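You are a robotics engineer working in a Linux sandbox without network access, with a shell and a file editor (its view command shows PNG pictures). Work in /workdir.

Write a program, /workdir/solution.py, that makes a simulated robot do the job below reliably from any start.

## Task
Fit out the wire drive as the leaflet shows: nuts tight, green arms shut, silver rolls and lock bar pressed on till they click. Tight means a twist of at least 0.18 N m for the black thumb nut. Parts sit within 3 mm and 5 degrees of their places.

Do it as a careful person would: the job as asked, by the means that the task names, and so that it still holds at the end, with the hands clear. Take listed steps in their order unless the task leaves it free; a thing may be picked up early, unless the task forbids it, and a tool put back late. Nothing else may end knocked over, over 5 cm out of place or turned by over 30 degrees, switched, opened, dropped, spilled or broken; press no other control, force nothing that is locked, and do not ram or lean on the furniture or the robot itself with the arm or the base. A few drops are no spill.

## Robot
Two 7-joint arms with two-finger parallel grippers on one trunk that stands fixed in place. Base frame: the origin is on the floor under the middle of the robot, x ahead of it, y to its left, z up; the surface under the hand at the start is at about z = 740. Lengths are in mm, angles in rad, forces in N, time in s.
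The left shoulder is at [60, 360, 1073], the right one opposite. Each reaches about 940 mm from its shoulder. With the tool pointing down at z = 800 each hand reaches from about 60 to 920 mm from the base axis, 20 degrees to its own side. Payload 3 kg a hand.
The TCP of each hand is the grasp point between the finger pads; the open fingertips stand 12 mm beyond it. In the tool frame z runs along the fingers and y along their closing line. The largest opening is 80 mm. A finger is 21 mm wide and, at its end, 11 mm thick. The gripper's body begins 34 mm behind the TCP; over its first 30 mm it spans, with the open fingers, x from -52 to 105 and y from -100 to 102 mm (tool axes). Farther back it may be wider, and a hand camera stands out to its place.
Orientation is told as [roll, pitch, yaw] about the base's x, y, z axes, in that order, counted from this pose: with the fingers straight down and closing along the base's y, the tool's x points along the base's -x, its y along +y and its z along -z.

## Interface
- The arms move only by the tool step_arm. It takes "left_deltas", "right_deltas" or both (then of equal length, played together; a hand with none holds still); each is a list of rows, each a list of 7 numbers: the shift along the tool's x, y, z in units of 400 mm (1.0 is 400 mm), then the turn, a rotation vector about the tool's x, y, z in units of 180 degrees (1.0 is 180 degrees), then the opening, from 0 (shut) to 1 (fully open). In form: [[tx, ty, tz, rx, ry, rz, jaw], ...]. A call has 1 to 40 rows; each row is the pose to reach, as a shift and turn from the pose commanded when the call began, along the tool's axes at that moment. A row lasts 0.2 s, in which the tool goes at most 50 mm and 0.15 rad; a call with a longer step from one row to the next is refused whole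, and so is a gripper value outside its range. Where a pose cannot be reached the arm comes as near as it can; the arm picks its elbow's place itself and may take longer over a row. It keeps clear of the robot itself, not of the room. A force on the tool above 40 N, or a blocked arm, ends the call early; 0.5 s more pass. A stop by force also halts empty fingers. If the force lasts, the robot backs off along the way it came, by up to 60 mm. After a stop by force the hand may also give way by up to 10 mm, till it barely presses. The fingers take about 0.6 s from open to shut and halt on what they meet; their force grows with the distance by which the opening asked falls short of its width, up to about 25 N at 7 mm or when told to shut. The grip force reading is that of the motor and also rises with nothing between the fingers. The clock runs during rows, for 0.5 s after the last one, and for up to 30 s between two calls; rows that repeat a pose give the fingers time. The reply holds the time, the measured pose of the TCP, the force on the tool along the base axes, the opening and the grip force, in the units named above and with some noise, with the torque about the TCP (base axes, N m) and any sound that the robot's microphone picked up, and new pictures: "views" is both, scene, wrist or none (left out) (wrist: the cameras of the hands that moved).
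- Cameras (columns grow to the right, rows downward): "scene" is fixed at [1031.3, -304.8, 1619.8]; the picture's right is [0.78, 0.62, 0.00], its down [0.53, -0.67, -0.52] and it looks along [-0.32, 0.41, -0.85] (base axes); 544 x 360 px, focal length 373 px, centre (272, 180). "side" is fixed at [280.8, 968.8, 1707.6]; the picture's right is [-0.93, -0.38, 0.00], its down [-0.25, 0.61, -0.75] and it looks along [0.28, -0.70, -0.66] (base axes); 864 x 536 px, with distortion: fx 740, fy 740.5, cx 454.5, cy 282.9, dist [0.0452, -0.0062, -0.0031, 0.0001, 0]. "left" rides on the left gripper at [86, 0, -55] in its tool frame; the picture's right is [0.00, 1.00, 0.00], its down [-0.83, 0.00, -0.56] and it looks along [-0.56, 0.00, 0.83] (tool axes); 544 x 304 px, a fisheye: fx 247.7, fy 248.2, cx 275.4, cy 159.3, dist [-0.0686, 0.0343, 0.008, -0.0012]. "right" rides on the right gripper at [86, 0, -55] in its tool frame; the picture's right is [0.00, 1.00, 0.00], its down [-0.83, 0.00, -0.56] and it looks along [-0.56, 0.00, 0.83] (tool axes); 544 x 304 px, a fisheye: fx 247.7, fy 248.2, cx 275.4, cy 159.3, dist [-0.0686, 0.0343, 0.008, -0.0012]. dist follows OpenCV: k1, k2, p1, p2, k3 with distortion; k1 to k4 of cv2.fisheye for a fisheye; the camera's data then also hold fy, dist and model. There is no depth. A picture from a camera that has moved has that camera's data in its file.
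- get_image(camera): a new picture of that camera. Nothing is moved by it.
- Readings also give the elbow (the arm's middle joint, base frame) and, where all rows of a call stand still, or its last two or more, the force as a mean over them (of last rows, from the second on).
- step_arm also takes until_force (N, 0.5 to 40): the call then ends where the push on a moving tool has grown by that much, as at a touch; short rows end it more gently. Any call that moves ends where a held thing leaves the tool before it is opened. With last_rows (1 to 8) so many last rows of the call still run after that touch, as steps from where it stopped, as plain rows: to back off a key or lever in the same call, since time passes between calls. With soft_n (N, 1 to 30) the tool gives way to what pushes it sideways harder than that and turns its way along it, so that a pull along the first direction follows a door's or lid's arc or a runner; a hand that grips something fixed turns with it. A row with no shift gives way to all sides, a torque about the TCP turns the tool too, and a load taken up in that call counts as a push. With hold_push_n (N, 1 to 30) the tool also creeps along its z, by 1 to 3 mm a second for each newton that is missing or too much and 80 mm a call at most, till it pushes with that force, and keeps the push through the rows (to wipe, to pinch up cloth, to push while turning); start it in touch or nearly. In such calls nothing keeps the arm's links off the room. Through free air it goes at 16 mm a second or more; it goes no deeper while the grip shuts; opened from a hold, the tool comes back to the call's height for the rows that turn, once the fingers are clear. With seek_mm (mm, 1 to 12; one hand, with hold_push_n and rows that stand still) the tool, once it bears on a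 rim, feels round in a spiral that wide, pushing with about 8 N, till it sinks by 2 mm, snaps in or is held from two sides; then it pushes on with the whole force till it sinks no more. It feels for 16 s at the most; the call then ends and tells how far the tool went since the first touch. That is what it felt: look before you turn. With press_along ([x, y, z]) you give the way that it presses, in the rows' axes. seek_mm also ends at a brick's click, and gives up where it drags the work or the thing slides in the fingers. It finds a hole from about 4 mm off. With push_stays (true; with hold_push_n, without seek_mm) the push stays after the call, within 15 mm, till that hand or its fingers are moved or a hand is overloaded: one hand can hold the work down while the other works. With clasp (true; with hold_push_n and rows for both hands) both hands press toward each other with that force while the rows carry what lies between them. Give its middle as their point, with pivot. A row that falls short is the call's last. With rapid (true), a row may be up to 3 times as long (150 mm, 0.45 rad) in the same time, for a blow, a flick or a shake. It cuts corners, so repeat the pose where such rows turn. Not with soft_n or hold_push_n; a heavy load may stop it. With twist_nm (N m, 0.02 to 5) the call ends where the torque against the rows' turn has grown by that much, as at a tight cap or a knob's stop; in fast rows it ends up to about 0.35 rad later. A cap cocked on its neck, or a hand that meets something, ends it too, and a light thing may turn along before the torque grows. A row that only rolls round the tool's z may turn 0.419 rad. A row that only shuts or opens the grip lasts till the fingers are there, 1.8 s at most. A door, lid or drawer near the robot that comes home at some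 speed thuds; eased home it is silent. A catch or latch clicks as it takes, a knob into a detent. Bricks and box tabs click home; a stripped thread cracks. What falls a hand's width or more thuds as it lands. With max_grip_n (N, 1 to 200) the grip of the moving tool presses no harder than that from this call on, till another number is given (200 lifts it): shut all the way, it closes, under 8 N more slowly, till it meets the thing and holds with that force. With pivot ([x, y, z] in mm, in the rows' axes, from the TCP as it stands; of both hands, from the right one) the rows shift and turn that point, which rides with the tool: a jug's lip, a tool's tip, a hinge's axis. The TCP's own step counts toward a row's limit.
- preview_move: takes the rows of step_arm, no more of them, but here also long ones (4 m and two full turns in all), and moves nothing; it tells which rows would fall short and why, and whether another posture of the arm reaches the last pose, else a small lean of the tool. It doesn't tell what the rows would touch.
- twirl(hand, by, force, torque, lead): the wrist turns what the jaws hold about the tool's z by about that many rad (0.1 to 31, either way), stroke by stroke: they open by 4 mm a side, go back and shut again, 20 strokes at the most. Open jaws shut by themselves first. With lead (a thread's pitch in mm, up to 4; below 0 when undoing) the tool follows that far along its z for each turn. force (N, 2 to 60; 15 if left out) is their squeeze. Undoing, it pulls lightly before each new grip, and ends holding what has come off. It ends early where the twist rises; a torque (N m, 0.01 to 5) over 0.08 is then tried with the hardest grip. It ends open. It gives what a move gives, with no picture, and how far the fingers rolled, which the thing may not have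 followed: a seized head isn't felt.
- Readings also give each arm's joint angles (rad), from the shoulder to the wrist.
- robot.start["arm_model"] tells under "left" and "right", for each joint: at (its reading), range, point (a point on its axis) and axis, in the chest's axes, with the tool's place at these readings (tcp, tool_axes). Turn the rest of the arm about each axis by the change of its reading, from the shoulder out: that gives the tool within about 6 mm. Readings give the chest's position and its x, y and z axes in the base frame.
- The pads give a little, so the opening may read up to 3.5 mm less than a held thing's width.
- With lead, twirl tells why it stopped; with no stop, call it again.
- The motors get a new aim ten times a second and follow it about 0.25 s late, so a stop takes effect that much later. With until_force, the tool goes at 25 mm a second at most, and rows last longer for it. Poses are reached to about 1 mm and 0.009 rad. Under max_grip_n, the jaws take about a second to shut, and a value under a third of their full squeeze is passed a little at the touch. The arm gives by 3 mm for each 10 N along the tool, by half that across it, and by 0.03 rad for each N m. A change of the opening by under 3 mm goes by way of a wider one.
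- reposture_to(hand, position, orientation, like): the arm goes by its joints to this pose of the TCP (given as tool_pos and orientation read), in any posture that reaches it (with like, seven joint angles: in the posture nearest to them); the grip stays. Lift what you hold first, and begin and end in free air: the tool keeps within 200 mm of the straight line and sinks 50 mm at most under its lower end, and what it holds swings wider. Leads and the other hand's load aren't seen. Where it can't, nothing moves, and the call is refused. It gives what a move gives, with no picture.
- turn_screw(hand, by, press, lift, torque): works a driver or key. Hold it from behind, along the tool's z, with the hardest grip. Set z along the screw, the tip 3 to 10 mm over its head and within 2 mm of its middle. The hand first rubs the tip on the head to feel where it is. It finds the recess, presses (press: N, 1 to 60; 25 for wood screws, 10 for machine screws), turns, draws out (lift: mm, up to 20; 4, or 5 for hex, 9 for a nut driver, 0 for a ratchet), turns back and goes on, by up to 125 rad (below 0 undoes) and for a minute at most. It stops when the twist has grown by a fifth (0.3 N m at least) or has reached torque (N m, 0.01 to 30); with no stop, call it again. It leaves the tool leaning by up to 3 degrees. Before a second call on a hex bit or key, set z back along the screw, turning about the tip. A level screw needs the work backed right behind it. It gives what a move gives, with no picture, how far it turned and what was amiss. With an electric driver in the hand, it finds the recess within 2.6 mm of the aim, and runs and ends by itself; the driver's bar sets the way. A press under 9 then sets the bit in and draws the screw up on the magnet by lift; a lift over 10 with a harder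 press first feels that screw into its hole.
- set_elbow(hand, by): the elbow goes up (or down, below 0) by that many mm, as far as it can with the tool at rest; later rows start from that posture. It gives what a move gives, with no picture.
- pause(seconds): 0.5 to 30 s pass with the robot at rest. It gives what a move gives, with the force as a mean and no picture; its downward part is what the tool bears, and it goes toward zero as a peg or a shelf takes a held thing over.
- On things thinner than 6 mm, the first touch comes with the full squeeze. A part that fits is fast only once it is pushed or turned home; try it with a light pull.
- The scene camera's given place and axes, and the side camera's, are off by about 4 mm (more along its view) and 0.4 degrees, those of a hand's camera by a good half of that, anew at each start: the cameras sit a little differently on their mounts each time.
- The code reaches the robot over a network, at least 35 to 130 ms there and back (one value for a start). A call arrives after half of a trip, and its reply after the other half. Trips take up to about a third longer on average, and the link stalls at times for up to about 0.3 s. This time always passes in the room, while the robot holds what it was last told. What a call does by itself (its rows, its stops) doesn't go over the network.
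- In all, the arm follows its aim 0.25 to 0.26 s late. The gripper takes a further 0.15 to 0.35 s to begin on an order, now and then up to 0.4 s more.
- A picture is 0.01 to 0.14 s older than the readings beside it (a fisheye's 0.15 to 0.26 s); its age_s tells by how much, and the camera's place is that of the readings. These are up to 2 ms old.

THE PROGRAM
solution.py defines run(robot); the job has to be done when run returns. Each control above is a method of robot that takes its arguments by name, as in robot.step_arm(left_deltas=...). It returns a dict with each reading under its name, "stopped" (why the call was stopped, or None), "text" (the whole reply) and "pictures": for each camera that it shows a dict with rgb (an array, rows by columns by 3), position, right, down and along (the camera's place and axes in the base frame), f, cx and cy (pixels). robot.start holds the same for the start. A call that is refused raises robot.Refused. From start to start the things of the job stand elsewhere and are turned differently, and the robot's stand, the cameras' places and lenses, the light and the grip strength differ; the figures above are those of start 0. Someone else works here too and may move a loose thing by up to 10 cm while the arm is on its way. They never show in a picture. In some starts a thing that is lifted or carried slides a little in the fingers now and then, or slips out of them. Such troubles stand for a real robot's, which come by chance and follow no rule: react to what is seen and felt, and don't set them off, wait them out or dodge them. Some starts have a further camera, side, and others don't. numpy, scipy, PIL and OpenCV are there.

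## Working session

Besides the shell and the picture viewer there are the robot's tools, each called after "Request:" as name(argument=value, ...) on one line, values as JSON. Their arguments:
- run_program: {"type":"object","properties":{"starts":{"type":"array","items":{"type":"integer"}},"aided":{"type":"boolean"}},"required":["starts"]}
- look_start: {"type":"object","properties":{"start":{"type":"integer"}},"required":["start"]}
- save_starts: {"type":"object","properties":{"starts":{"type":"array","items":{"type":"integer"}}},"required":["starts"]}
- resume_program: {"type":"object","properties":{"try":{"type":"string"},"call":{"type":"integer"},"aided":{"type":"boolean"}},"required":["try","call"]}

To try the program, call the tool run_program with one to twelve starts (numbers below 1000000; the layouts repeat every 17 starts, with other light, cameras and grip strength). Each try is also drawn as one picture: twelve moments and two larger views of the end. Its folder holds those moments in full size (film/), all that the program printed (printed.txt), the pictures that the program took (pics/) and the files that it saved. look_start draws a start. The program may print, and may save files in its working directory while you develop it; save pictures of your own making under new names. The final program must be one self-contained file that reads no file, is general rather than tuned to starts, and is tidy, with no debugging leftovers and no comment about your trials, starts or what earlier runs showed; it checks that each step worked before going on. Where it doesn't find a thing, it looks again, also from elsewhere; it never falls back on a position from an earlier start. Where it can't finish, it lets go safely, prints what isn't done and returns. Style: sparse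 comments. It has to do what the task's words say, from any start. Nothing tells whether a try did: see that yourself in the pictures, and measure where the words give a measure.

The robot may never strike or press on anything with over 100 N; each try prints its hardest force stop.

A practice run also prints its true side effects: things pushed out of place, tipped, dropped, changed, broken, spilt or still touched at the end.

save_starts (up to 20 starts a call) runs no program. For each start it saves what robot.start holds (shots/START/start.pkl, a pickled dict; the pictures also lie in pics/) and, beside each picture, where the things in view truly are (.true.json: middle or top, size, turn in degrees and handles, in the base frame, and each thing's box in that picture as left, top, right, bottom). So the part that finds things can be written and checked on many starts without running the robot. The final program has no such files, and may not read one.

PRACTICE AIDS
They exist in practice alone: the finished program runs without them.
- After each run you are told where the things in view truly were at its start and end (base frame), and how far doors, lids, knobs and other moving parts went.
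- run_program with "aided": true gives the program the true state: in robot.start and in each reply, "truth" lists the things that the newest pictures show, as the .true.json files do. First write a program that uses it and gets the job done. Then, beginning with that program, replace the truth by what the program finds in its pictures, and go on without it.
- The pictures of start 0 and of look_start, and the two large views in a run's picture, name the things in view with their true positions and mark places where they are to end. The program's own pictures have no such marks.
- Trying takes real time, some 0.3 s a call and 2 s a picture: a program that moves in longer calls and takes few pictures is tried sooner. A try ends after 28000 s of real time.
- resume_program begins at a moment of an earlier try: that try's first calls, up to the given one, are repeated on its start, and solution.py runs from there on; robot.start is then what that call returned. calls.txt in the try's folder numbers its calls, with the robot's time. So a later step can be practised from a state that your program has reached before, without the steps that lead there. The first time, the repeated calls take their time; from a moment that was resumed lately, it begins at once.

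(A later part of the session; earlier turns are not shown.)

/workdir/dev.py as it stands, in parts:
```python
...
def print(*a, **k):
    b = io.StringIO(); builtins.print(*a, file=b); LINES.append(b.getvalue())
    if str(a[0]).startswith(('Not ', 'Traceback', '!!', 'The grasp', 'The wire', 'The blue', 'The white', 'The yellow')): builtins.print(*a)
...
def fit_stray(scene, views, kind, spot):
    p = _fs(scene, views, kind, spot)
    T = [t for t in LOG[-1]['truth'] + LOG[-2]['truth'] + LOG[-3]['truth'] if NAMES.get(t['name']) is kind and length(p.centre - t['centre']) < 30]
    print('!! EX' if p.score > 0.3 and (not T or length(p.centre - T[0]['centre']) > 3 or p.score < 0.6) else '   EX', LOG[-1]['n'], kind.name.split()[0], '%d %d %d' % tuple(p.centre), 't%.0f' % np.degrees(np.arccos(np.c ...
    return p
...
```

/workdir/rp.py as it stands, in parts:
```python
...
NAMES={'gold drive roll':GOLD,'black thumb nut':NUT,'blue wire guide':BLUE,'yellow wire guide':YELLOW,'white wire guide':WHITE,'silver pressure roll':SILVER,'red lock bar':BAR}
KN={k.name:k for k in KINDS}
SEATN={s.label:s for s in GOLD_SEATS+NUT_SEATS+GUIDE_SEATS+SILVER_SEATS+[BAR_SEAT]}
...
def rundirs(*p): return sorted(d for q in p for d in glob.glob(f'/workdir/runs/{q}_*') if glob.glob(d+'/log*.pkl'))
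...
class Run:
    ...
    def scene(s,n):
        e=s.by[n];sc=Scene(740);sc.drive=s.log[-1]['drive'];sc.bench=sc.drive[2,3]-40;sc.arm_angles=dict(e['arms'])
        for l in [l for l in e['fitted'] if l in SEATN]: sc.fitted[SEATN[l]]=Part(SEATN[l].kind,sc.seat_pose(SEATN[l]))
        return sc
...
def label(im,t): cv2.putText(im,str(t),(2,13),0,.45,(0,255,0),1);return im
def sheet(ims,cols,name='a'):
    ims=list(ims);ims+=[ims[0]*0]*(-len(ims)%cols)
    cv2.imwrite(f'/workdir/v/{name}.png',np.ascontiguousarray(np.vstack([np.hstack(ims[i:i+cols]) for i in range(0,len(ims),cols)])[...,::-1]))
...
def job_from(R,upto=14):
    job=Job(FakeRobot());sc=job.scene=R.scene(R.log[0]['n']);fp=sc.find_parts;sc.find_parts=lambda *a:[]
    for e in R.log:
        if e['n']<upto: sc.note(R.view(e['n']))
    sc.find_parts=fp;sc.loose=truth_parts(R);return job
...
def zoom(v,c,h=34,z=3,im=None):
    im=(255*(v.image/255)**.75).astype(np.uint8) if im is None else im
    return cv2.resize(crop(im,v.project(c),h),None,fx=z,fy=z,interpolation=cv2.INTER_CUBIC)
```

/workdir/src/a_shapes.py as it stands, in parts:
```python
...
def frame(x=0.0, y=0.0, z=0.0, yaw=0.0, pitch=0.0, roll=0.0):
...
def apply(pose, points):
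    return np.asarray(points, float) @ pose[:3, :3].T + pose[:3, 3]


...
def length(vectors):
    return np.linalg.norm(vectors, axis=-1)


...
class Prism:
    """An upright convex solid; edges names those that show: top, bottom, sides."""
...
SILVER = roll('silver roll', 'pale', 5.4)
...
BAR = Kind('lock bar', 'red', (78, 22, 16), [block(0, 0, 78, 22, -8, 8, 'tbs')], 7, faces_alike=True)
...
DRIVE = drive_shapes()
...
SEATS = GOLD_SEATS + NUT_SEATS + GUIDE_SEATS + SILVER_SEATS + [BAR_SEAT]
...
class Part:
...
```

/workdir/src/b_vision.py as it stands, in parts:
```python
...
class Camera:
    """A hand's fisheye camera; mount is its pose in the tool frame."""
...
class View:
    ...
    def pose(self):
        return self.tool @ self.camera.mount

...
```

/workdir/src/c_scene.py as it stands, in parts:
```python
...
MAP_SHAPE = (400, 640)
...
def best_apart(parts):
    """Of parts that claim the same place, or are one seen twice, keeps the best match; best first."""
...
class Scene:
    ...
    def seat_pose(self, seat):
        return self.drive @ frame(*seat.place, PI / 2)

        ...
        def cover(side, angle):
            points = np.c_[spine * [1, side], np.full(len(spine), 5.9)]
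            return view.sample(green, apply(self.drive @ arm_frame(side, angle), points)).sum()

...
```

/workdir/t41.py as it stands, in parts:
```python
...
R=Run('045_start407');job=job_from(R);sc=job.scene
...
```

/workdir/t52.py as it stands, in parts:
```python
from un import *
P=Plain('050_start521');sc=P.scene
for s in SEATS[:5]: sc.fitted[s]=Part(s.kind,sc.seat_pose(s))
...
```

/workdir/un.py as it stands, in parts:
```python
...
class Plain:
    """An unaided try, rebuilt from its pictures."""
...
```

View /workdir/v/a.png

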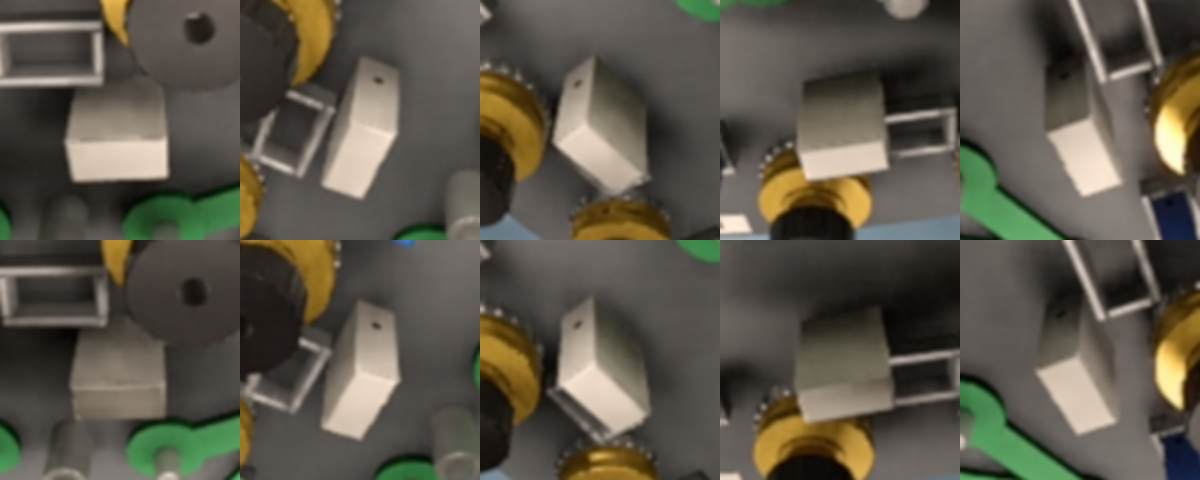

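```bash
cd /workdir && cat src/b_vision.py && cat dev.py && cat mk.sh lg.sh && ls -t t*.py | head -20; nproc; free -g
```

```text
# ---------------------------------------------------------------- pictures

# The bench's light blue as log(R/G), log(B/G); each camera's cast is measured against it.
BENCH_TINT = np.array([-0.21, 0.13])


class Camera:
    """A hand's fisheye camera; mount is its pose in the tool frame."""

    def __init__(self, picture, tool):
        self.focal = np.array([picture['f'], picture.get('fy', picture['f'])])
        self.centre = np.array([picture['cx'], picture['cy']])
        self.distortion = np.asarray(picture['dist'], float)
        pose = frame(*picture['position'])
        pose[:3, :3] = Rotation.from_matrix(
            np.array([picture['right'], picture['down'], picture['along']]).T).as_matrix()
        self.mount = inverse(tool) @ pose
        self.bench_tint = None
        self.shape = picture['rgb'].shape[:2]
        self.pixels = np.indices(self.shape)[::-1].transpose(1, 2, 0)
        self.rays = self.rays_through(self.pixels)
        self.in_lens = length(self.pixels - self.centre) < 255

    def bend(self, angle):
        return angle * np.polyval([*self.distortion[::-1], 1], angle ** 2)

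    def rays_through(self, pixels):
        flat = (pixels - self.centre) / self.focal
        radius = length(flat) + 1e-9
        table = np.linspace(0, 1.5, 600)
        angle = np.interp(radius, self.bend(table), table)
        return np.concatenate([flat * (np.sin(angle) / radius)[..., None],
                               np.cos(angle)[..., None]], -1)

    def project(self, points):
        radius = length(points[..., :2]) + 1e-9
        angle = np.minimum(np.arctan2(radius, points[..., 2]), 1.6)
        return points[..., :2] * (self.bend(angle) / radius)[..., None] * self.focal + self.centre


class View:
    def __init__(self, camera, rgb, tool, opening):
        self.camera, self.tool = camera, tool
        self.image = cv2.GaussianBlur(rgb.astype(np.float32), (0, 0), 0.7)
        own = np.zeros(camera.shape, np.uint8)
        for side in (1, -1):
            pad = lattice((-11, 11), (0, 13), (-9, 13))
            root = np.r_[lattice((-11, 11), (6, 13), (-8,)), lattice((-13, 13), (10, 27), (-22, -34))]
            for piece in (pad, root):
                self.paint(own, apply(tool, (piece + [0, opening / 2 - 0.5, 0]) * [1, side, 1]))
        self.clear = camera.in_lens & (grow(own, 2) == 0)
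        self.clear[int(0.9 * camera.shape[0]):] = False

    @property
    def pose(self):
        return self.tool @ self.camera.mount

    @property
    def eye(self):
        return self.pose[:3, 3]

    @cached_property
    def dots(self):
        """How much darker than their surroundings small spots are."""
        depth = cv2.morphologyEx(np.log(self.image.mean(2) + 3), cv2.MORPH_BLACKHAT, np.ones((11, 11)))
        return grow(depth, 2) * self.clear

    def project(self, points):
        return self.camera.project(apply(inverse(self.pose), points))

    def on_level(self, pixels, z):
        rays = self.camera.rays_through(np.asarray(pixels, float)) @ self.pose[:3, :3].T
        return self.eye + rays * ((z - self.eye[2]) / np.minimum(rays[..., 2:], -1e-3))

    def sample(self, image, points):
        """The image's values where the points are seen, 0 outside the picture."""
        pixels = self.project(points)
        return ndimage.map_coordinates(image, np.moveaxis(pixels, -1, 0)[::-1], order=0)

    def paint(self, canvas, points, origin=0):
        hull = cv2.convexHull(np.round((self.project(points) - origin) * 16).astype(np.int32))
        cv2.fillConvexPoly(canvas, hull, 1, shift=4)

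    def cover(self, bodies):
        canvas = np.zeros(self.camera.shape, np.uint8)
        for shapes, pose in bodies:
            for shape in shapes:
                sides = [shape.corners]
                if length(shape.sides).max() > 50:
                    steps = np.tile(shape.sides, (2, 1)) @ np.eye(2, 3)
                    sides = [shape.corners + steps * k / 6 for k in range(6)]
                self.paint(canvas, apply(pose, np.vstack(sides)))
        return canvas

    def colours(self):
        """Masks by colour name; shadows keep the bench's tint, so they count as bench."""
        logs = np.log(self.image + 3)
        tint = np.dstack([logs[..., 0] - logs[..., 1], logs[..., 2] - logs[..., 1]])
        light = self.image.mean(2)
        if self.camera.bench_tint is None:
            lit = tint[self.clear & (light > np.percentile(light, 50))]
            lit = lit[lit[:, 1] - lit[:, 0] > np.percentile(lit[:, 1] - lit[:, 0], 95) - 0.12]
            self.camera.bench_tint = np.median(lit, 0)
        white = self.camera.bench_tint - BENCH_TINT
        red, blue = np.moveaxis(tint - white, 2, 0)
        soft = cv2.GaussianBlur(tint, (0, 0), 0.8) - white
        blueness = soft @ BENCH_TINT / (BENCH_TINT @ BENCH_TINT)
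        masks = {'bench': (blueness > 0.5) & (length(soft - BENCH_TINT) < 0.22) & (light > 8)}
        lit = light[masks['bench'] & self.clear]
        level = np.percentile(lit, 60) if lit.size > 500 else np.percentile(light, 80)
        bright = self.image.max(2) > 0.2 * level
        masks['red'] = bright & (red > 0.5) & (blue > -0.5 * red)
        masks['blue'] = bright & (blue - red > 0.8) & (blue > 0.15)
        masks['green'] = bright & (red < -0.28) & (blue < -0.2)
        masks['yellow'] = bright & (blue < -0.24) & (red > -0.13) & ~masks['red']
        grey = (blueness <= 0.5) & ~(masks['red'] | masks['green'] | masks['yellow'])
        masks['dark'], masks['pale'] = grey & (light < 0.72 * level), grey & (light > 0.52 * level)
        glare = masks['pale'] & (self.image[..., :2].min(2) > min(215, 1.25 * level))
        creamy = (self.image[..., :2].min(2) > 225) & (np.maximum(blue, tint[..., 1]) < -0.08)
        masks['gold'] = ndimage.binary_propagation(masks['yellow'] | creamy, mask=glare)
        return {name: mask & self.clear for name, mask in masks.items()}


def grow(mask, radius):
    size = 2 * radius + 1
    return cv2.dilate(mask.astype(np.uint8) if mask.dtype == bool else mask,
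                      cv2.getStructuringElement(cv2.MORPH_ELLIPSE, (size, size)))


def hidden(points, eye, bodies):
    result = np.zeros(len(points), bool)
    for shapes, pose in bodies:
        back = inverse(pose)
        local, local_eye = apply(back, points), apply(back, eye)
        for shape in shapes:
            if shape.solid:
                result |= shape.hides(local, local_eye)
    return result


def nearest_edges(image, pixels, normals, reach):
    """Offset and strength of the clearest edge along each normal."""
    steps = np.arange(-reach - 1, reach + 1.01, 0.5)
    profile = 0
    for aside in (-1, 0, 1):
        start = pixels + aside * normals[:, ::-1] * [-1, 1]
        where = (start[:, None] + normals[:, None] * steps[:, None]).astype(np.float32)
        profile = profile + cv2.remap(image, where[..., 0], where[..., 1], cv2.INTER_CUBIC) / 3
    slope = length(profile[:, 2:] - profile[:, :-2])
    before, here, after = slope[:, :-2], slope[:, 1:-1], slope[:, 2:]
    steps = steps[2:-2]
    merit = np.sqrt(here) * ((here >= after) & (here > before)) * np.exp(-(steps / reach) ** 2)
    best = np.arange(len(pixels)), merit.argmax(1)
    curve = np.minimum(before[best] - 2 * here[best] + after[best], -1e-6)
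    offset = steps[best[1]] + 0.5 * np.clip(0.5 * (before[best] - after[best]) / curve, -0.5, 0.5)
    return offset, here[best] * (merit[best] > 0)


def match_edges(view, bodies, others, reach):
    """Pairs model edge points with picture edges: body index, point, pixel, normal, weight."""
    index, local, world = [], [], []
    for k, (shapes, pose) in enumerate(bodies):
        spacing = max(1.5, length(view.eye - pose[:3, 3]) / 90)
        for shape in shapes:
            rows = shape.edge_points(apply(inverse(pose), view.eye), spacing)
            ends = np.stack([apply(pose, rows[:, :3]), apply(pose, rows[:, :3] + rows[:, 3:])], 1)
            seen = view.sample(view.clear, ends[:, 0])
            seen[seen] = ~hidden(ends[seen, 0], view.eye, bodies + others)
            index += [k] * seen.sum()
            local.append(rows[seen, :3])
            world.append(ends[seen])
    if len(index) < 8:
        return None
    pixels = view.project(np.vstack(world))
    along = pixels[:, 1] - pixels[:, 0]
    normals = along[:, ::-1] * [1, -1] / (length(along)[:, None] + 1e-9)
    offset, strength = nearest_edges(view.image, pixels[:, 0], normals, reach)
    return (np.array(index), np.vstack(local), pixels[:, 0] + normals * offset[:, None], normals,
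            np.clip((strength - 2) / 10, 0, 1))


def align(views, model, slack, reaches, others=()):
    """Fits the parameters of model(x) -> bodies to the edges in the views.

    The parameters start at 0 and slack tells how far each may be off. Returns them with
    the share of the model's edges that lie on an edge of the pictures.
    """
    x, share = np.zeros(len(slack)), 0.0
    for reach in reaches:
        bodies = model(x)
        matches = [(view, match_edges(view, bodies, list(others), reach)) for view in views]
        matches = [(view, match) for view, match in matches if match]
        if not matches:
            return x, 0.0

        def misses(x):
            poses = np.array([pose for _, pose in model(x)])
            result = []
            for view, (index, points, pixels, normals, _) in matches:
                world = np.einsum('nij,nj->ni', poses[index, :3, :3], points) + poses[index, :3, 3]
                result.append(((view.project(world) - pixels) * normals).sum(1))
            return np.concatenate(result)

        def residuals(x):
            miss = misses(x) / scale
            return np.r_[weights * scale * np.sign(miss) * np.sqrt(np.log1p(miss ** 2)), x / slack]

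        weights, scale = np.concatenate([match[4] for _, match in matches]), reach / 4
        x = least_squares(residuals, x, x_scale=slack, max_nfev=8).x
        share = np.mean((np.abs(misses(x)) < 1) * np.minimum(1, 3 * weights))
    model(x)
    return x, share


def align_part(views, kind, pose, slack, others, reaches=(5, 3, 2), axes=np.eye(3)):
    """Fits one part; slack gives its play along and about the axes. Returns pose and share."""
    free = np.flatnonzero(slack)

    def placed(x):
        return turned(pose, *(x @ np.eye(6)[free]).reshape(2, 3) @ axes.T)

    x, share = align(views, lambda x: [(kind.shapes, placed(x))], np.array(slack, float)[free], reaches, others)
    return placed(x), share


# ======== development harness ========
import pickle, time, traceback
np.set_printoptions(precision=1, suppress=True, linewidth=220)
NAMES = {'gold drive roll': GOLD, 'black thumb nut': NUT, 'blue wire guide': BLUE, 'yellow wire guide': YELLOW, 'white wire guide': WHITE, 'silver pressure roll': SILVER, 'red lock bar': BAR}
_SKIP = ('time_s', 'left_', 'right_', 'chest', 'left joints', 'right joints', 'stops so far', 'stopped in')
RNG = np.random.default_rng(); N_INJECT = 0; FRACTION = (0.0, 0.9)
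_W = np.array([0.3, 0.3, 0.3, 0.3, 0.3, 0.5, 0.5, 2, 2, 1.2]); INJECT = [SEATS[i].label for i in sorted(RNG.choice(10, N_INJECT, replace=False, p=_W / _W.sum()))]
LOG = []; CTX = ['']; JOB = []; LINES = []
import builtins, io
def print(*a, **k):
    b = io.StringIO(); builtins.print(*a, file=b); LINES.append(b.getvalue())
    if str(a[0]).startswith(('Not ', 'Traceback', '!!', 'The grasp', 'The wire', 'The blue', 'The white', 'The yellow')): builtins.print(*a)
import inspect, copy
def _where():
    return '>'.join(f.function for f in inspect.stack()[::-1] if f.function not in ('run', '_run', 'do', 'play', '_where', 'call', 'wrapped', '<module>', '<listcomp>') and f.filename == __file__)
def _things(o):
    t = o.get('truth') or []
    return t['things'] if isinstance(t, dict) else t
class Spy:
    def __init__(s, r): s.r = r; s.start = r.start; s.Refused = r.Refused; s.n = 0
    def __getattr__(s, name):
        def call(**kw):
            o = getattr(s.r, name)(**kw); s.n += 1
            h = 'right' if 'right_deltas' in kw or kw.get('hand') == 'right' else 'left'
            w = _where()
            opt = {k: v for k, v in kw.items() if 'deltas' not in k and k != 'hand'}
            if h + '_tool_pos' in o:
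                print(f"#{s.n} {o['time_s']:.0f} {h[0]} {w} {opt or ''} p{o[h+'_tool_pos']} o{o[h+'_orientation']} j{o[h+'_opening']} F{o[h+'_wrist_force']} E{o[h+'_elbow'][2]:.0f}" + (f" T{o[h+'_ft_torque'][2]}" if 'turn_hard' in w else ''), (o['stopped'] or '')[:110], [l[:150] for l in o['text'].split('\n') if not l.startswith(_SKIP)] or '')
            if 'leant' in o.get('text', ''): print('!! LEANT', s.n, w[-40:], [l for l in o['text'].split('\n') if 'leant' in l], o.get(h + '_joint angles'))
            if o.get('pictures') and h in o['pictures'] and h + '_orientation' in o:
                job = JOB[0]; hand = getattr(job, h); r, p, y = o[h + '_orientation']
                tool = frame(*o[h + '_tool_pos'], y, p, r) @ TOOL_DOWN
                sc = job.scene
                LOG.append(dict(n=s.n, where=w, hand=h, pic=o['pictures'][h], tool=tool, opening=o[h + '_opening'], truth=_things(o), mount=hand.camera.mount, tint=hand.camera.bench_tint,
                                load=hand.load and (hand.load.kind.name, hand.load.pose), drive=sc.drive, arms=dict(sc.arm_angles), fitted=[q.label for q in sc.fitted], ctx=CTX[0]))
                if hand.load:
                    est = (tool @ hand.load.pose)[:3, 3]
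                    for t in _things(o):
                        if NAMES.get(t['name']) is hand.load.kind and length(est - t['centre']) < 25:
                            d = tool[:3, :3].T @ (t['centre'] - est)
                            print('!! SLID %d' % s.n if length(d) > 2.6 or t['tilt'] > 3 else '   HELD', t['name'], 'off(tool)', d, 'tilt', t['tilt'])
            if JOB and getattr(JOB[0], h).load and o.get('stopped') and 'force' not in o['stopped'] and 'twist' not in o['stopped'] and 'torque grew' not in o['stopped'] and 'sank' not in o['stopped'] and name == 'step_arm':
                print('!! EVENT', s.n, w[-40:], np.round(o[h + '_tool_pos']), o['stopped'][:70], [(t['name'], t['centre'], t.get('yaw'), t.get('tilt')) for t in _things(s.r.get_image(camera='scene')) if NAMES.get(t['name']) is getattr(JOB[0], h).load.kind])
            return o
        return call
def _wrap(cls, name, after):
    f = getattr(cls, name)
    def wrapped(self, *a, **k):
        r = f(self, *a, **k); after(self, r, *a); return r
    setattr(cls, name, wrapped)
def _noted(sc, found, view):
    T = [t for e in LOG if np.allclose(e['tool'], view.tool) for t in e['truth']]
    out = []
    for p in found:
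        c = [t for t in T if NAMES.get(t['name']) is p.kind and length(p.centre - t['centre']) < 15]
        out.append(f"{p.kind.name.split()[0]} {p.centre[:2]} s{p.score:.2f}" + ((f" e{p.centre[:2] - c[0]['centre'][:2]}" + ('' if p.kind.round else f" {np.degrees(wrap(heading(p.pose[:3,0])-np.radians(c[0]['yaw']),PI)):.0f}d")) if c else ' ?' if T else ''))
    print('   SAW', ' | '.join(out))
_wrap(Scene, 'note', _noted)
_wrap(Scene, 'fit_drive', lambda sc, r, views, *a: print('   DRIVE', np.round(sc.drive[:3, 3], 2).tolist(), round(heading(sc.drive[:3, 0]), 4), {k: round(float(np.degrees(v)), 1) for k, v in sc.arm_angles.items()}, 'share %.2f' % r, 'mount', np.round(views[0].camera.mount[:3, 3], 2).tolist()))
_fs = fit_stray
def fit_stray(scene, views, kind, spot):
    p = _fs(scene, views, kind, spot)
    T = [t for t in LOG[-1]['truth'] + LOG[-2]['truth'] + LOG[-3]['truth'] if NAMES.get(t['name']) is kind and length(p.centre - t['centre']) < 30]
    print('!! EX' if p.score > 0.3 and (not T or length(p.centre - T[0]['centre']) > 3 or p.score < 0.6) else '   EX', LOG[-1]['n'], kind.name.split()[0], '%d %d %d' % tuple(p.centre), 't%.0f' % np.degrees(np.arccos(np.clip(p.pose[2, 2], -1, 1))), 's%.2f' % p.score, ('e%.0f t%d' % (length(p.centre - T[0]['centre']), T[0]['tilt'])) if T else '?')
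    return p
_sl = find_slide
def find_slide(*a):
    r = _sl(*a); print('   LOAD', r); return r
_wrap(Job, 'sits', lambda job, r, seat: print('   SITS' if r else '!! NOT SITTING', seat.label))
_fit = Job.fit
def fit(self, seat):
    CTX[0] = seat.label; print('== FIT', seat.label); return _fit(self, seat)
Job.fit = fit
_ins = Job.insert
MODES = {'knock'}; FLIP = ['lock bar']; DONE = set()
def insert(self, seat):
    load = self.left.load
    if 'yaw' in MODES and not seat.kind.round and seat not in DONE:
        load.pose = load.pose @ frame(yaw=PI)
    if 'flip' in MODES and seat.label in FLIP and seat not in DONE:
        DONE.add(seat); load.pose = load.pose @ frame(roll=PI); load.tumbled = True; print('!! FLIP', self.robot.n, seat.label); return False
    if INJECT and seat.label == INJECT[0]:
        INJECT.pop(0); hand = self.left; goal = self.seating_stance(seat); H = self.scene.heights()
        for _ in range(500):
            xy = hand.stance[:2] + RNG.uniform(*FRACTION) * (goal[:2] - hand.stance[:2])
            st = stance_at(*xy, 800, hand.stance[3] + RNG.uniform(-1.5, 1.5), RNG.choice([-0.5, 0.6, 0.9, 1.1]), RNG.uniform(-0.5, 0.5))
            if 'over' in MODES:
                way = hand.stance[:2] - goal[:2]
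                st = stance_at(*(goal[:2] + RNG.uniform(0, 110) * way / length(way)), 800, goal[3] + RNG.uniform(-0.3, 0.3))
            st[2] += max(0, 15 - hand.clearance(H, st))
            if hand.reaches(st, 20) and -3.5 < st[3] < 2.5: break
        self.go(hand, st); load, hand.load = hand.load, None
        print('!! INJECT', self.robot.n, seat.label, st.round(1))
        hand.set_jaw(hand.opening + 8)
        raise Dropped(load.kind, hand.lifted_at, hand.tool[:3, 3])
    return _ins(self, seat)
Job.insert = insert
_rc = Job.recheck
def recheck(self, seat):
    if 'knock' in MODES and 'k' not in DONE:
        DONE.add('k'); victim = GUIDE_SEATS[RNG.integers(3)]; hand = self.left
        st = raised(self.over_drive(*victim.place, victim.hand_yaw), 12); hand.jaw = 22
        self.go(hand, raised(st, 30)); hand.move(st, step=4, until_force=6); hand.set_jaw(0); hand.rise(10.5)
        hand.move(hand.stance + stance_at(0, RNG.choice([-1, 1]) * RNG.uniform(1.5, 3), 0), step=2); hand.set_jaw(22); hand.rise(40, views='wrist')
        print('!! KNOCK', self.robot.n, [(t['name'], t['centre'], t['tilt']) for t in LOG[-1]['truth'] if NAMES.get(t['name']) is victim.kind])
    return _rc(self, seat)
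Job.recheck = recheck
_th = Job.turn_hard
def turn_hard(self):
    hand = self.left
    def nutyaw(): return [t['yaw'] for t in _things(self.robot.r.get_image(camera='left')) if NAMES.get(t['name']) is NUT and length(hand.tool[:2, 3] - t['centre'][:2]) < 9] if 'torque' in MODES else ''
    y0 = nutyaw(); r = _th(self)
    print('   TWIST', r, 'grip', hand.reply['left_gripper_force'], y0, nutyaw(), hand.sounds if 'crack' in hand.sounds else ''); return r
Job.turn_hard = turn_hard
_sd = Job.set_down
def set_down(self, hand):
    k = hand.load.kind; _sd(self, hand); p = self.scene.loose[-1]
    print('!! SET' if p.tumbled else '   SET', self.robot.n, hand.name[0], k.name.split()[0], '%d %d' % tuple(p.centre[:2]), 't%.0f' % np.degrees(np.arccos(np.clip(p.pose[2, 2], -1, 1))))
Job.set_down = set_down
_init = Job.__init__
def _ji(self, robot): _init(self, robot); JOB.append(self)
Job.__init__ = _ji
_run = run
def run(robot):
    t0 = time.time()
    try: _run(Spy(robot))
    except Exception: LINES.append(traceback.format_exc()); builtins.print('CRASH', traceback.format_exc()[-220:])
    for e in LOG: e['pic'] = dict(e['pic'], rgb=cv2.imencode('.png', np.ascontiguousarray(e['pic']['rgb']))[1])
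    for k in range(0, len(LOG), 100): pickle.dump(LOG[k:k + 100], open('log%d.pkl' % (k // 100), 'wb'))
    open('log.txt', 'w').write(''.join(LINES))
    builtins.print('cpu', round(time.process_time()), 'wall', round(time.time() - t0), 'pics', len(LOG))
#!/bin/sh
# mk.sh [final]
cd /workdir
cat src/*.py > solution.py
[ "$1" = final ] || cat dev.py >> solution.py
python3 -m py_compile solution.py && wc -l solution.py
#!/bin/sh
# lg.sh rundir from to
sed -n "/^#$2 /,/^#$3 /p" runs/$1/log.txt | sed -e 's/fit>fit>//' -e "s/; the commanded.*\['/ ['/" -e "s/; the comm[a-z ]*//" -e 's/stopped in row \([0-9]*\) (left hand):/@\1/' -e 's/the force on the tool changed by as much as was asked/touch/' -e 's/>travel>move//' -e "s/'//g" | cut -c1-${4:-200}
t52.py
t51.py
t50.py
t49.py
t48.py
t47.py
t46.py
t45.py
t44.py
t43.py
t42.py
t41.py
t40.py
t39.py
t38.py
t37.py
t36.py
t35.py
t34.py
t33.py
2
               total        used        free      shared  buff/cache   available
Mem:               3           0           3           0           0           3
Swap:              0           0           0
```

```bash
cd /workdir && grep -l "fit_stray" t*.py; ls runs | sed 's/_start.*//' | uniq -c | awk '{printf "%s:%s ",$2,$1}'; du -sh runs; df -h . | tail -1
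```

```text
t17.py
t20.py
t24.py
t26.py
t34.py
t35.py
t36.py
t39.py
t41.py
t42.py
t52.py
002:1 003:1 004:1 005:1 006:1 007:1 008:1 009:1 010:1 011:1 012:1 015:1 016:4 017:12 018:1 019:1 020:6 021:12 022:8 023:6 024:7 025:2 026:12 027:6 028:6 029:4 030:1 031:1 032:1 033:4 034:1 035:1 036:1 037:6 038:6 039:6 040:12 041:12 042:2 043:12 044:3 045:6 046:6 047:1 048:6 049:12 050:12 5.5G	runs
/dev/vda        252G  7.2G   74G   9% /
```

```bash
cd /workdir && cat t41.py t42.py; cat > t53.py <<'EOF'
from rp import *
# collect all look_round groups with truth into a compact dataset
import os
os.makedirs('cases',exist_ok=True)
k=0
for d in rundirs('02[1-9]','03*','04[2-8]'):
    try: R=Run(d)
    except Exception as ex: print(d,ex);continue
    groups=[];last=None
    for e in R.log:
        w=e['where']
        if 'examine' in w or 'look_round' in w:
            if last is not None and last['where']==w and length(last['tool'][:2,3]-e['tool'][:2,3])<8 and len(groups[-1])<5: groups[-1].append(e)
            else: groups.append([e])
            last=e
        else: last=None
    for g in groups:
        if len(g)<3: continue
        ctx=g[0]['ctx']
        kind=SEATN[ctx].kind if ctx in SEATN else KN.get(' '.join(ctx.split()[1:3]))
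        if kind is None: continue
        spot=np.mean([e['tool'][:3,3] for e in g],0)
        T=[t for e in g for t in e['truth'] if NAMES.get(t['name']) is kind and length(spot[:2]-t['centre'][:2])<45]
        fitted=[SEATN[l] for l in g[0]['fitted'] if l in SEATN]
        drive=g[0]['drive']
        T=[t for t in T if not any(s.kind is kind and length(apply(drive,s.place)-t['centre'])<4 for s in fitted)]
        others={tuple(np.round(t['centre'])):t for e in g for t in e['truth'] if t['name'] in NAMES}
        pre=[e for e in R.log if e['n']<22][:10]
        pickle.dump(dict(dir=d,ns=[e['n'] for e in g],kind=kind.name,truth=T[0] if T else None,spot=spot,others=list(others.values()),where=g[0]['where']),open(f'cases/{k:04d}.pkl','wb'))
        k+=1
print(k)
import collections
C=[pickle.load(open(f,'rb')) for f in sorted(glob.glob('cases/*.pkl'))]
print(collections.Counter((c['kind'],'none' if not c['truth'] else 'drive' if c['truth']['centre'][2]>778 else 'bench') for c in C))
print([c['truth'] for c in C if c['truth']][:2])
EOF
OMP_NUM_THREADS=1 OPENBLAS_NUM_THREADS=1 python t53.py
```

```text
from rp import *
R=Run('045_start407');job=job_from(R);sc=job.scene
s2=R.scene(315);sc.fitted=s2.fitted;sc.arm_angles=s2.arm_angles;sc.loose=[]
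ns=[e['n'] for e in R.log if 308<=e['n']<=315 and 'examine' in e['where']];print(ns)
V=[R.view(n) for n in ns]
p=fit_stray(sc,V,SILVER,np.array([761,-382,750.]));print(p.score,p.centre)
ims=[]
for v in V:
    c=Evidence(sc,v,SILVER);print(c.support(p.pose),align_part([v],SILVER,p.pose,(.1,.1,.1,0,0,0),[],(2,))[1],v.camera is R.cam['right'])
    ims.append(crop(overlay(v,[p.body]),v.project(p.centre),45,3))
ims+=[zoom(v,p.centre,45,3,masks_img(v)) for v in V]
sheet(ims,len(V))
# all logged examinations of a silver roll, true or false
from rp import *
import os
from multiprocessing import Pool
def cases(d):
    txt=open(d+'/log.txt').read() if os.path.exists(d+'/log.txt') else ''
    import re
    return [(d,int(m[1]),np.array(m.group(2,3,4),float)) for m in re.finditer(r'EX (\d+) silver (-?\d+) (-?\d+) (\d+)',txt)]
def one(a):
    d,cs=a
    try:
        R=Run(d);base=job_from(R).scene
    except Exception as e: return []
    out=[]
    for _,n,c in cs:
        es=[e for e in R.log if e['n']<=n][::-1];g=[]
        for e in es:
            if 'examine' not in e['where'] or len(g)==5 or (g and length(e['tool'][:2,3]-g[0]['tool'][:2,3])>6): break
            g.append(e)
        if len(g)<2: continue
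        sc=R.scene(n);sc.leaflet=base.leaflet;sc.free=base.free.copy()
        T={tuple(np.round(np.array(t['centre'])/3)):t for e in g for t in e['truth'] if t['name'] in NAMES}
        true=[t for t in T.values() if NAMES[t['name']] is SILVER and length(t['centre']-c)<30 and not any(length(t['centre']-q.centre)<4 for q in sc.fitted.values())]
        sc.loose=[Part(NAMES[t['name']],frame(*t['centre'],np.radians(t['yaw']))) for t in T.values() if t not in true and t['tilt'] in (0,180) and t['centre'][2]<765]
        p=fit_stray(sc,[R.view(e['n']) for e in g[::-1]],SILVER,c+[5,-4,0])
        tilt=np.degrees(np.arccos(min(1,abs(p.pose[2,2]))))
        tt=true and min(true[0]['tilt'],180-true[0]['tilt'])
        out.append((os.path.basename(d),n,round(p.score,2),p.centre.round().tolist(),round(tilt),(round(length(p.centre-true[0]['centre']),1),tt) if true else None))
    return out
if __name__=='__main__':
    A=[(d,cases(d)) for d in rundirs('03?','04?')];A=[a for a in A if a[1]]
    print(len(A),sum(len(a[1]) for a in A),flush=True)
    res=[r for rs in Pool(2).map(one,A,1) for r in rs]
    pickle.dump(res,open(sys.argv[1],'wb'))
369
Counter({('silver roll', 'none'): 73, ('lock bar', 'bench'): 45, ('silver roll', 'bench'): 37, ('lock bar', 'drive'): 35, ('thumb nut', 'bench'): 30, ('yellow guide', 'bench'): 22, ('blue guide', 'bench'): 20, ('gold roll', 'bench'): 19, ('silver roll', 'drive'): 16, ('white guide', 'drive'): 13, ('white guide', 'bench'): 12, ('thumb nut', 'none'): 11, ('lock bar', 'none'): 9, ('yellow guide', 'drive'): 9, ('gold roll', 'none'): 8, ('yellow guide', 'none'): 4, ('thumb nut', 'drive'): 3, ('blue guide', 'drive'): 2, ('gold roll', 'drive'): 1})
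[{'name': 'yellow wire guide', 'centre': [594.0, 45.0, 757.0], 'size': [24.0, 12.0, 34.0], 'yaw': -21.0, 'tilt': 0, 'foot_top_z': [740.0, 774.0]}, {'name': 'blue wire guide', 'centre': [595.0, 135.0, 757.0], 'size': [24.0, 12.0, 34.0], 'yaw': -67.0, 'tilt': 0, 'foot_top_z': [740.0, 774.0]}]
```

```bash
cd /workdir && cat > t54.py <<'EOF'
from un import *
# compact cases: scene data + views
import os,itertools
os.makedirs('cs',exist_ok=True)
def enc(v,op): return dict(rgb=None,tool=v.tool,opening=op)
C=[pickle.load(open(f,'rb')) for f in sorted(glob.glob('cases/*.pkl'))]
k=0
def save(name,kind,truth,spot,sc,views):
    global k
    pickle.dump(dict(name=name,kind=kind,truth=truth,spot=spot,drive=sc.drive,bench=sc.bench,arms=sc.arm_angles,fitted=[s.label for s in sc.fitted],
        loose=[(p.kind.name,p.pose) for p in sc.loose],free=np.packbits(sc.free),
        leaflet=[([(s.outline,s.low,s.high) for s in st],foot) for st,foot in sc.leaflet],views=views),open(f'cs/{k:04d}.pkl','wb'));k+=1
def pack(pic,tool,op,cam):
    return dict(pic=dict(pic,rgb=cv2.imencode('.png',np.ascontiguousarray(pic['rgb']))[1]),tool=tool,opening=op,mount=cam.mount,tint=cam.bench_tint)
for d,cs in itertools.groupby(C,key=lambda c:c['dir']):
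    cs=list(cs)
    try: R=Run(d);base=job_from(R).scene
    except Exception as ex: print('skip',d,ex);continue
    for c in cs:
        sc=R.scene(c['ns'][-1]);sc.leaflet=base.leaflet;sc.free=base.free.copy()
        t0=c['truth']
        sc.loose=best_apart([Part(NAMES[t['name']],frame(*t['centre'],np.radians(t['yaw']))) for t in c['others'] if not (t0 and t['name']==t0['name'] and length(np.subtract(t['centre'],t0['centre']))<6) and t['tilt'] in (0,180) and t['centre'][2]<765])
        save(f"{os.path.basename(d)}:{c['ns'][0]}",c['kind'],t0,c['spot'],sc,[pack(R.by[n]['pic'],R.by[n]['tool'],R.by[n]['opening'],R.cam[R.by[n]['hand']]) for n in c['ns']])
P=Plain('050_start521');sc=P.scene
for s in SEATS[:5]: sc.fitted[s]=Part(s.kind,sc.seat_pose(s))
sc.loose=[p for p in sc.loose if p.kind in (YELLOW,SILVER,BAR)]
ns=[n for n in P.ns if n>=200];groups=[]
for n in ns:
    t=P.pic(n)[1][:3,3]
    if t[2]>890: continue
    if groups and len(groups[-1][1])<5 and length(groups[-1][0]-t)<8: groups[-1][1].append(n)
    else: groups.append((t,[n]))
for t,g in groups:
    if len(g)<3: continue
    tr=dict(name='white wire guide',centre=[732.,70.,797.],yaw=-87.,tilt=0) if length(t[:2]-[732,70])<45 else None
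    save(f'050_start521:{g[0]}','white guide',tr,t,sc,[pack(*P.pic(n),80,P.cam) for n in g])
print(k)
EOF
OMP_NUM_THREADS=1 OPENBLAS_NUM_THREADS=1 python t54.py; du -sh cs
cat > cs.py <<'EOF'
from rp import *
from multiprocessing import Pool
def load(f):
    c=pickle.load(open(f if isinstance(f,str) else f'cs/{f:04d}.pkl','rb'))
    sc=Scene(c['bench']);sc.drive=c['drive'];sc.arm_angles=c['arms']
    for l in c['fitted']: sc.fitted[SEATN[l]]=Part(SEATN[l].kind,sc.seat_pose(SEATN[l]))
    sc.loose=[Part(KN[n],p) for n,p in c['loose']]
    sc.free=np.unpackbits(c['free']).reshape(MAP_SHAPE)>0
    sc.leaflet=[([Prism(o,l,h,'',True) for o,l,h in st],foot) for st,foot in c['leaflet']]
    V=[];cams={}
    for v in c['views']:
        pic=dict(v['pic'],rgb=cv2.imdecode(v['pic']['rgb'],1));key=v['mount'].tobytes()
        if key not in cams:
            cams[key]=Camera(pic,v['tool']);cams[key].mount=v['mount'];cams[key].bench_tint=v['tint']
        V.append(View(cams[key],pic['rgb'],v['tool'],v['opening']))
    return c,sc,V,KN[c['kind']]
def place(c): return 'none' if not c['truth'] else 'drive' if c['truth']['centre'][2]>778 else 'bench'
def one(i):
    c,sc,V,kind=load(i);t=time.time()
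    p=fit_stray(sc,V,kind,c['spot']);T=c['truth']
    tilt=np.degrees(np.arccos(np.clip(p.pose[2,2],-1,1)))
    f=(lambda a:min(a,180-a)) if kind.faces_alike else (lambda a:a)
    return dict(i=i,name=c['name'],kind=kind.name,place=place(c),score=float(p.score),pose=p.pose,time=time.time()-t,tilt=f(tilt),
        err=T and float(length(p.centre-T['centre'])),ttilt=T and f(T['tilt']),truth=T)
def good(r): return r['score']<=0.36 if r['place']=='none' else r['err']<3.5 and abs(r['tilt']-r['ttilt'])<12 and r['score']>0.36
def line(r): return f"{r['i']} {r['name']} {r['kind']} {r['place']} s{r['score']:.2f} t{r['tilt']:.0f}"+(f"/{r['ttilt']} e{r['err']:.1f}" if r['truth'] else f" {r['pose'][:3,3].round()}")
def report(res,fails=True):
    import collections
    by=collections.defaultdict(list)
    for r in res: by[r['place'],r['kind']].append(r)
    for key in sorted(by): print(key,sum(map(good,by[key])),'/',len(by[key]),'scores',np.percentile([r['score'] for r in by[key]],[0,10,50,90,100]))
    print('good',sum(map(good,res)),'/',len(res),'time',np.mean([r['time'] for r in res]))
    if fails:
        for r in res:
            if not good(r): print(' ',line(r))
def index(): 
    return [(i,c['kind'],place(c)) for i,c in enumerate(pickle.load(open(f,'rb')) for f in sorted(glob.glob('cs/*.pkl')))]
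if __name__=='__main__':
    sel=eval('lambda i,kind,place:'+(sys.argv[2] if len(sys.argv)>2 else 'True'))
    res=Pool(2).map(one,[i for i,k,p in index() if sel(i,k,p)],1)
    pickle.dump(res,open(sys.argv[1],'wb'));report(res)
EOF
(OMP_NUM_THREADS=1 OPENBLAS_NUM_THREADS=1 python cs.py base.pkl > base.txt 2>&1 &)
```

```text
drive 0.8727983 [760.83  49.37 779.29]
391
409M	cs
```

```bash
cd /workdir; pgrep -af cs.py; cat base.txt; ls cs | wc -l; cmp solution.py old/final_050.py && echo "solution is final_050"
```

```text
391
solution is final_050
```

```bash
cd /workdir && cat > t55.py <<'EOF'
from cs import *
I=[i for i,k,p in index() if k in('white guide','silver roll') and p=='drive']
print(I)
ims=[]
for i in I:
    c,sc,V,kind=load(i);print(i,c['name'],c['kind'],c['truth']['centre'],c['truth']['tilt'],c['truth']['yaw'],len(V))
EOF
OMP_NUM_THREADS=1 OPENBLAS_NUM_THREADS=1 python t55.py
```

```text
[67, 68, 114, 115, 173, 174, 197, 207, 215, 218, 224, 225, 235, 236, 244, 246, 247, 256, 259, 272, 273, 281, 296, 297, 301, 350, 351, 352, 353, 369, 374, 375, 384, 385, 389]
67 037_start234:98 white guide [748.0, 73.0, 786.0] 90 6.0 5
68 037_start234:104 white guide [748.0, 73.0, 786.0] 90 6.0 5
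114 037_start240:177 white guide [744.0, 77.0, 786.0] 90 -70.0 5
115 037_start240:183 white guide [744.0, 77.0, 786.0] 90 -70.0 5
173 038_start251:149 white guide [766.0, 110.0, 792.0] 90 51.0 5
174 038_start251:155 white guide [766.0, 110.0, 792.0] 90 51.0 5
197 038_start254:106 white guide [745.0, 115.0, 786.0] 90 -153.0 5
207 044_start353:202 silver roll [750.0, 6.0, 798.0] 138 -104.0 5
215 045_start404:265 silver roll [761.0, 48.0, 800.0] 90 -62.0 5
218 045_start404:301 silver roll [761.0, 48.0, 800.0] 90 -62.0 5
224 045_start404:392 silver roll [763.0, 52.0, 800.0] 90 -72.0 5
225 045_start404:402 silver roll [763.0, 52.0, 800.0] 90 -72.0 5
235 045_start405:161 white guide [741.0, 9.0, 786.0] 90 -144.0 5
236 045_start405:167 white guide [741.0, 9.0, 786.0] 90 -144.0 5
244 045_start406:206 silver roll [720.0, 21.0, 812.0] 63 -36.0 5
246 045_start406:222 silver roll [720.0, 21.0, 812.0] 63 -36.0 5
247 045_start406:258 silver roll [718.0, 21.0, 812.0] 68 -42.0 5
256 045_start407:241 silver roll [691.0, 10.0, 828.0] 0 -21.0 5
259 045_start407:283 silver roll [691.0, 10.0, 828.0] 0 -21.0 5
272 045_start408:177 silver roll [751.0, 3.0, 798.0] 144 -54.0 5
273 045_start408:189 silver roll [750.0, 4.0, 798.0] 140 -53.0 5
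281 045_start409:223 silver roll [726.0, 74.0, 813.0] 27 -39.0 5
296 046_start411:186 silver roll [759.0, 28.0, 800.0] 90 106.0 5
297 046_start411:192 silver roll [759.0, 28.0, 800.0] 90 106.0 5
301 046_start411:245 silver roll [759.0, 28.0, 800.0] 90 106.0 5
350 048_start417:109 white guide [715.0, -28.0, 797.0] 0 -90.0 5
351 048_start417:143 white guide [715.0, -28.0, 797.0] 0 -90.0 5
352 048_start417:169 white guide [715.0, -28.0, 797.0] 0 -90.0 5
353 048_start417:203 white guide [715.0, -28.0, 797.0] 0 -90.0 5
369 050_start521:200 white guide [732.0, 70.0, 797.0] 0 -87.0 5
374 050_start521:239 white guide [732.0, 70.0, 797.0] 0 -87.0 5
375 050_start521:246 white guide [732.0, 70.0, 797.0] 0 -87.0 5
384 050_start521:361 white guide [732.0, 70.0, 797.0] 0 -87.0 5
385 050_start521:371 white guide [732.0, 70.0, 797.0] 0 -87.0 5
389 050_start521:416 white guide [732.0, 70.0, 797.0] 0 -87.0 5
```

```bash
cd /workdir && cat > t56.py <<'EOF'
from cs import *
ims=[]
for i in map(int,sys.argv[1:]):
    c,sc,V,kind=load(i);ctr=np.array(c['truth']['centre']) if c['truth'] else np.r_[c['spot'][:2],790]
    row=[label(zoom(v,ctr,55,2),i) for v in V];row+=[row[0]*0]*(5-len(row));ims+=row
sheet(ims,5)
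EOF
OMP_NUM_THREADS=1 OPENBLAS_NUM_THREADS=1 python t56.py 67 114 173 197 235 350
```

```text
(no output)
```

View /workdir/v/a.png

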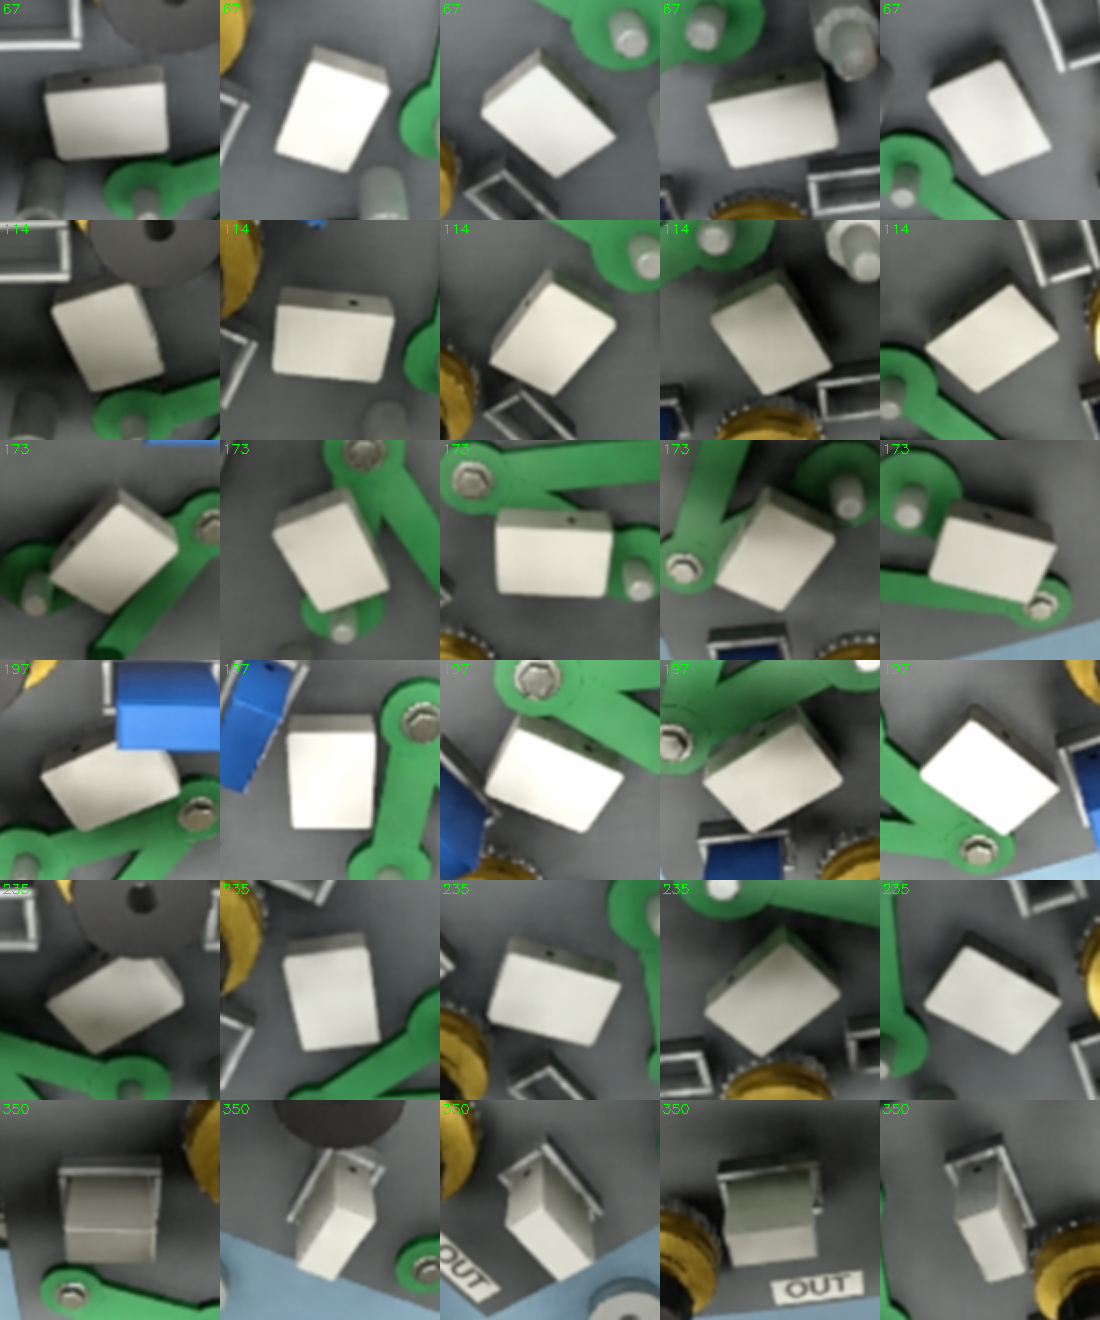

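```bash
cd /workdir && cat > t57.py <<'EOF'
from cs import *
ims=[]
for i in map(int,sys.argv[1:]):
    c,sc,V,kind=load(i);ctr=np.array(c['truth']['centre']) if c['truth'] else np.r_[c['spot'][:2],790]
    for v in V:
        L=np.log(cv2.GaussianBlur(v.image,(0,0),1.2)+3);warm=(L[...,0]+L[...,1])/2-L[...,2]
        plate=(v.cover([(DRIVE[:1],sc.drive)])>0)&v.clear
        w=warm-np.median(warm[plate])
        im=cv2.applyColorMap(np.clip(128+w*800,0,255).astype(np.uint8),cv2.COLORMAP_JET)[...,::-1]
        ims.append(label(zoom(v,ctr,55,2,np.ascontiguousarray(im)),i))
sheet(ims,5,'b')
EOF
export OMP_NUM_THREADS=1 OPENBLAS_NUM_THREADS=1; python t56.py 207 215 244 256 281 296; python t57.py 374 389 114 350 215; cat base.txt
```

```text
(no output)
```

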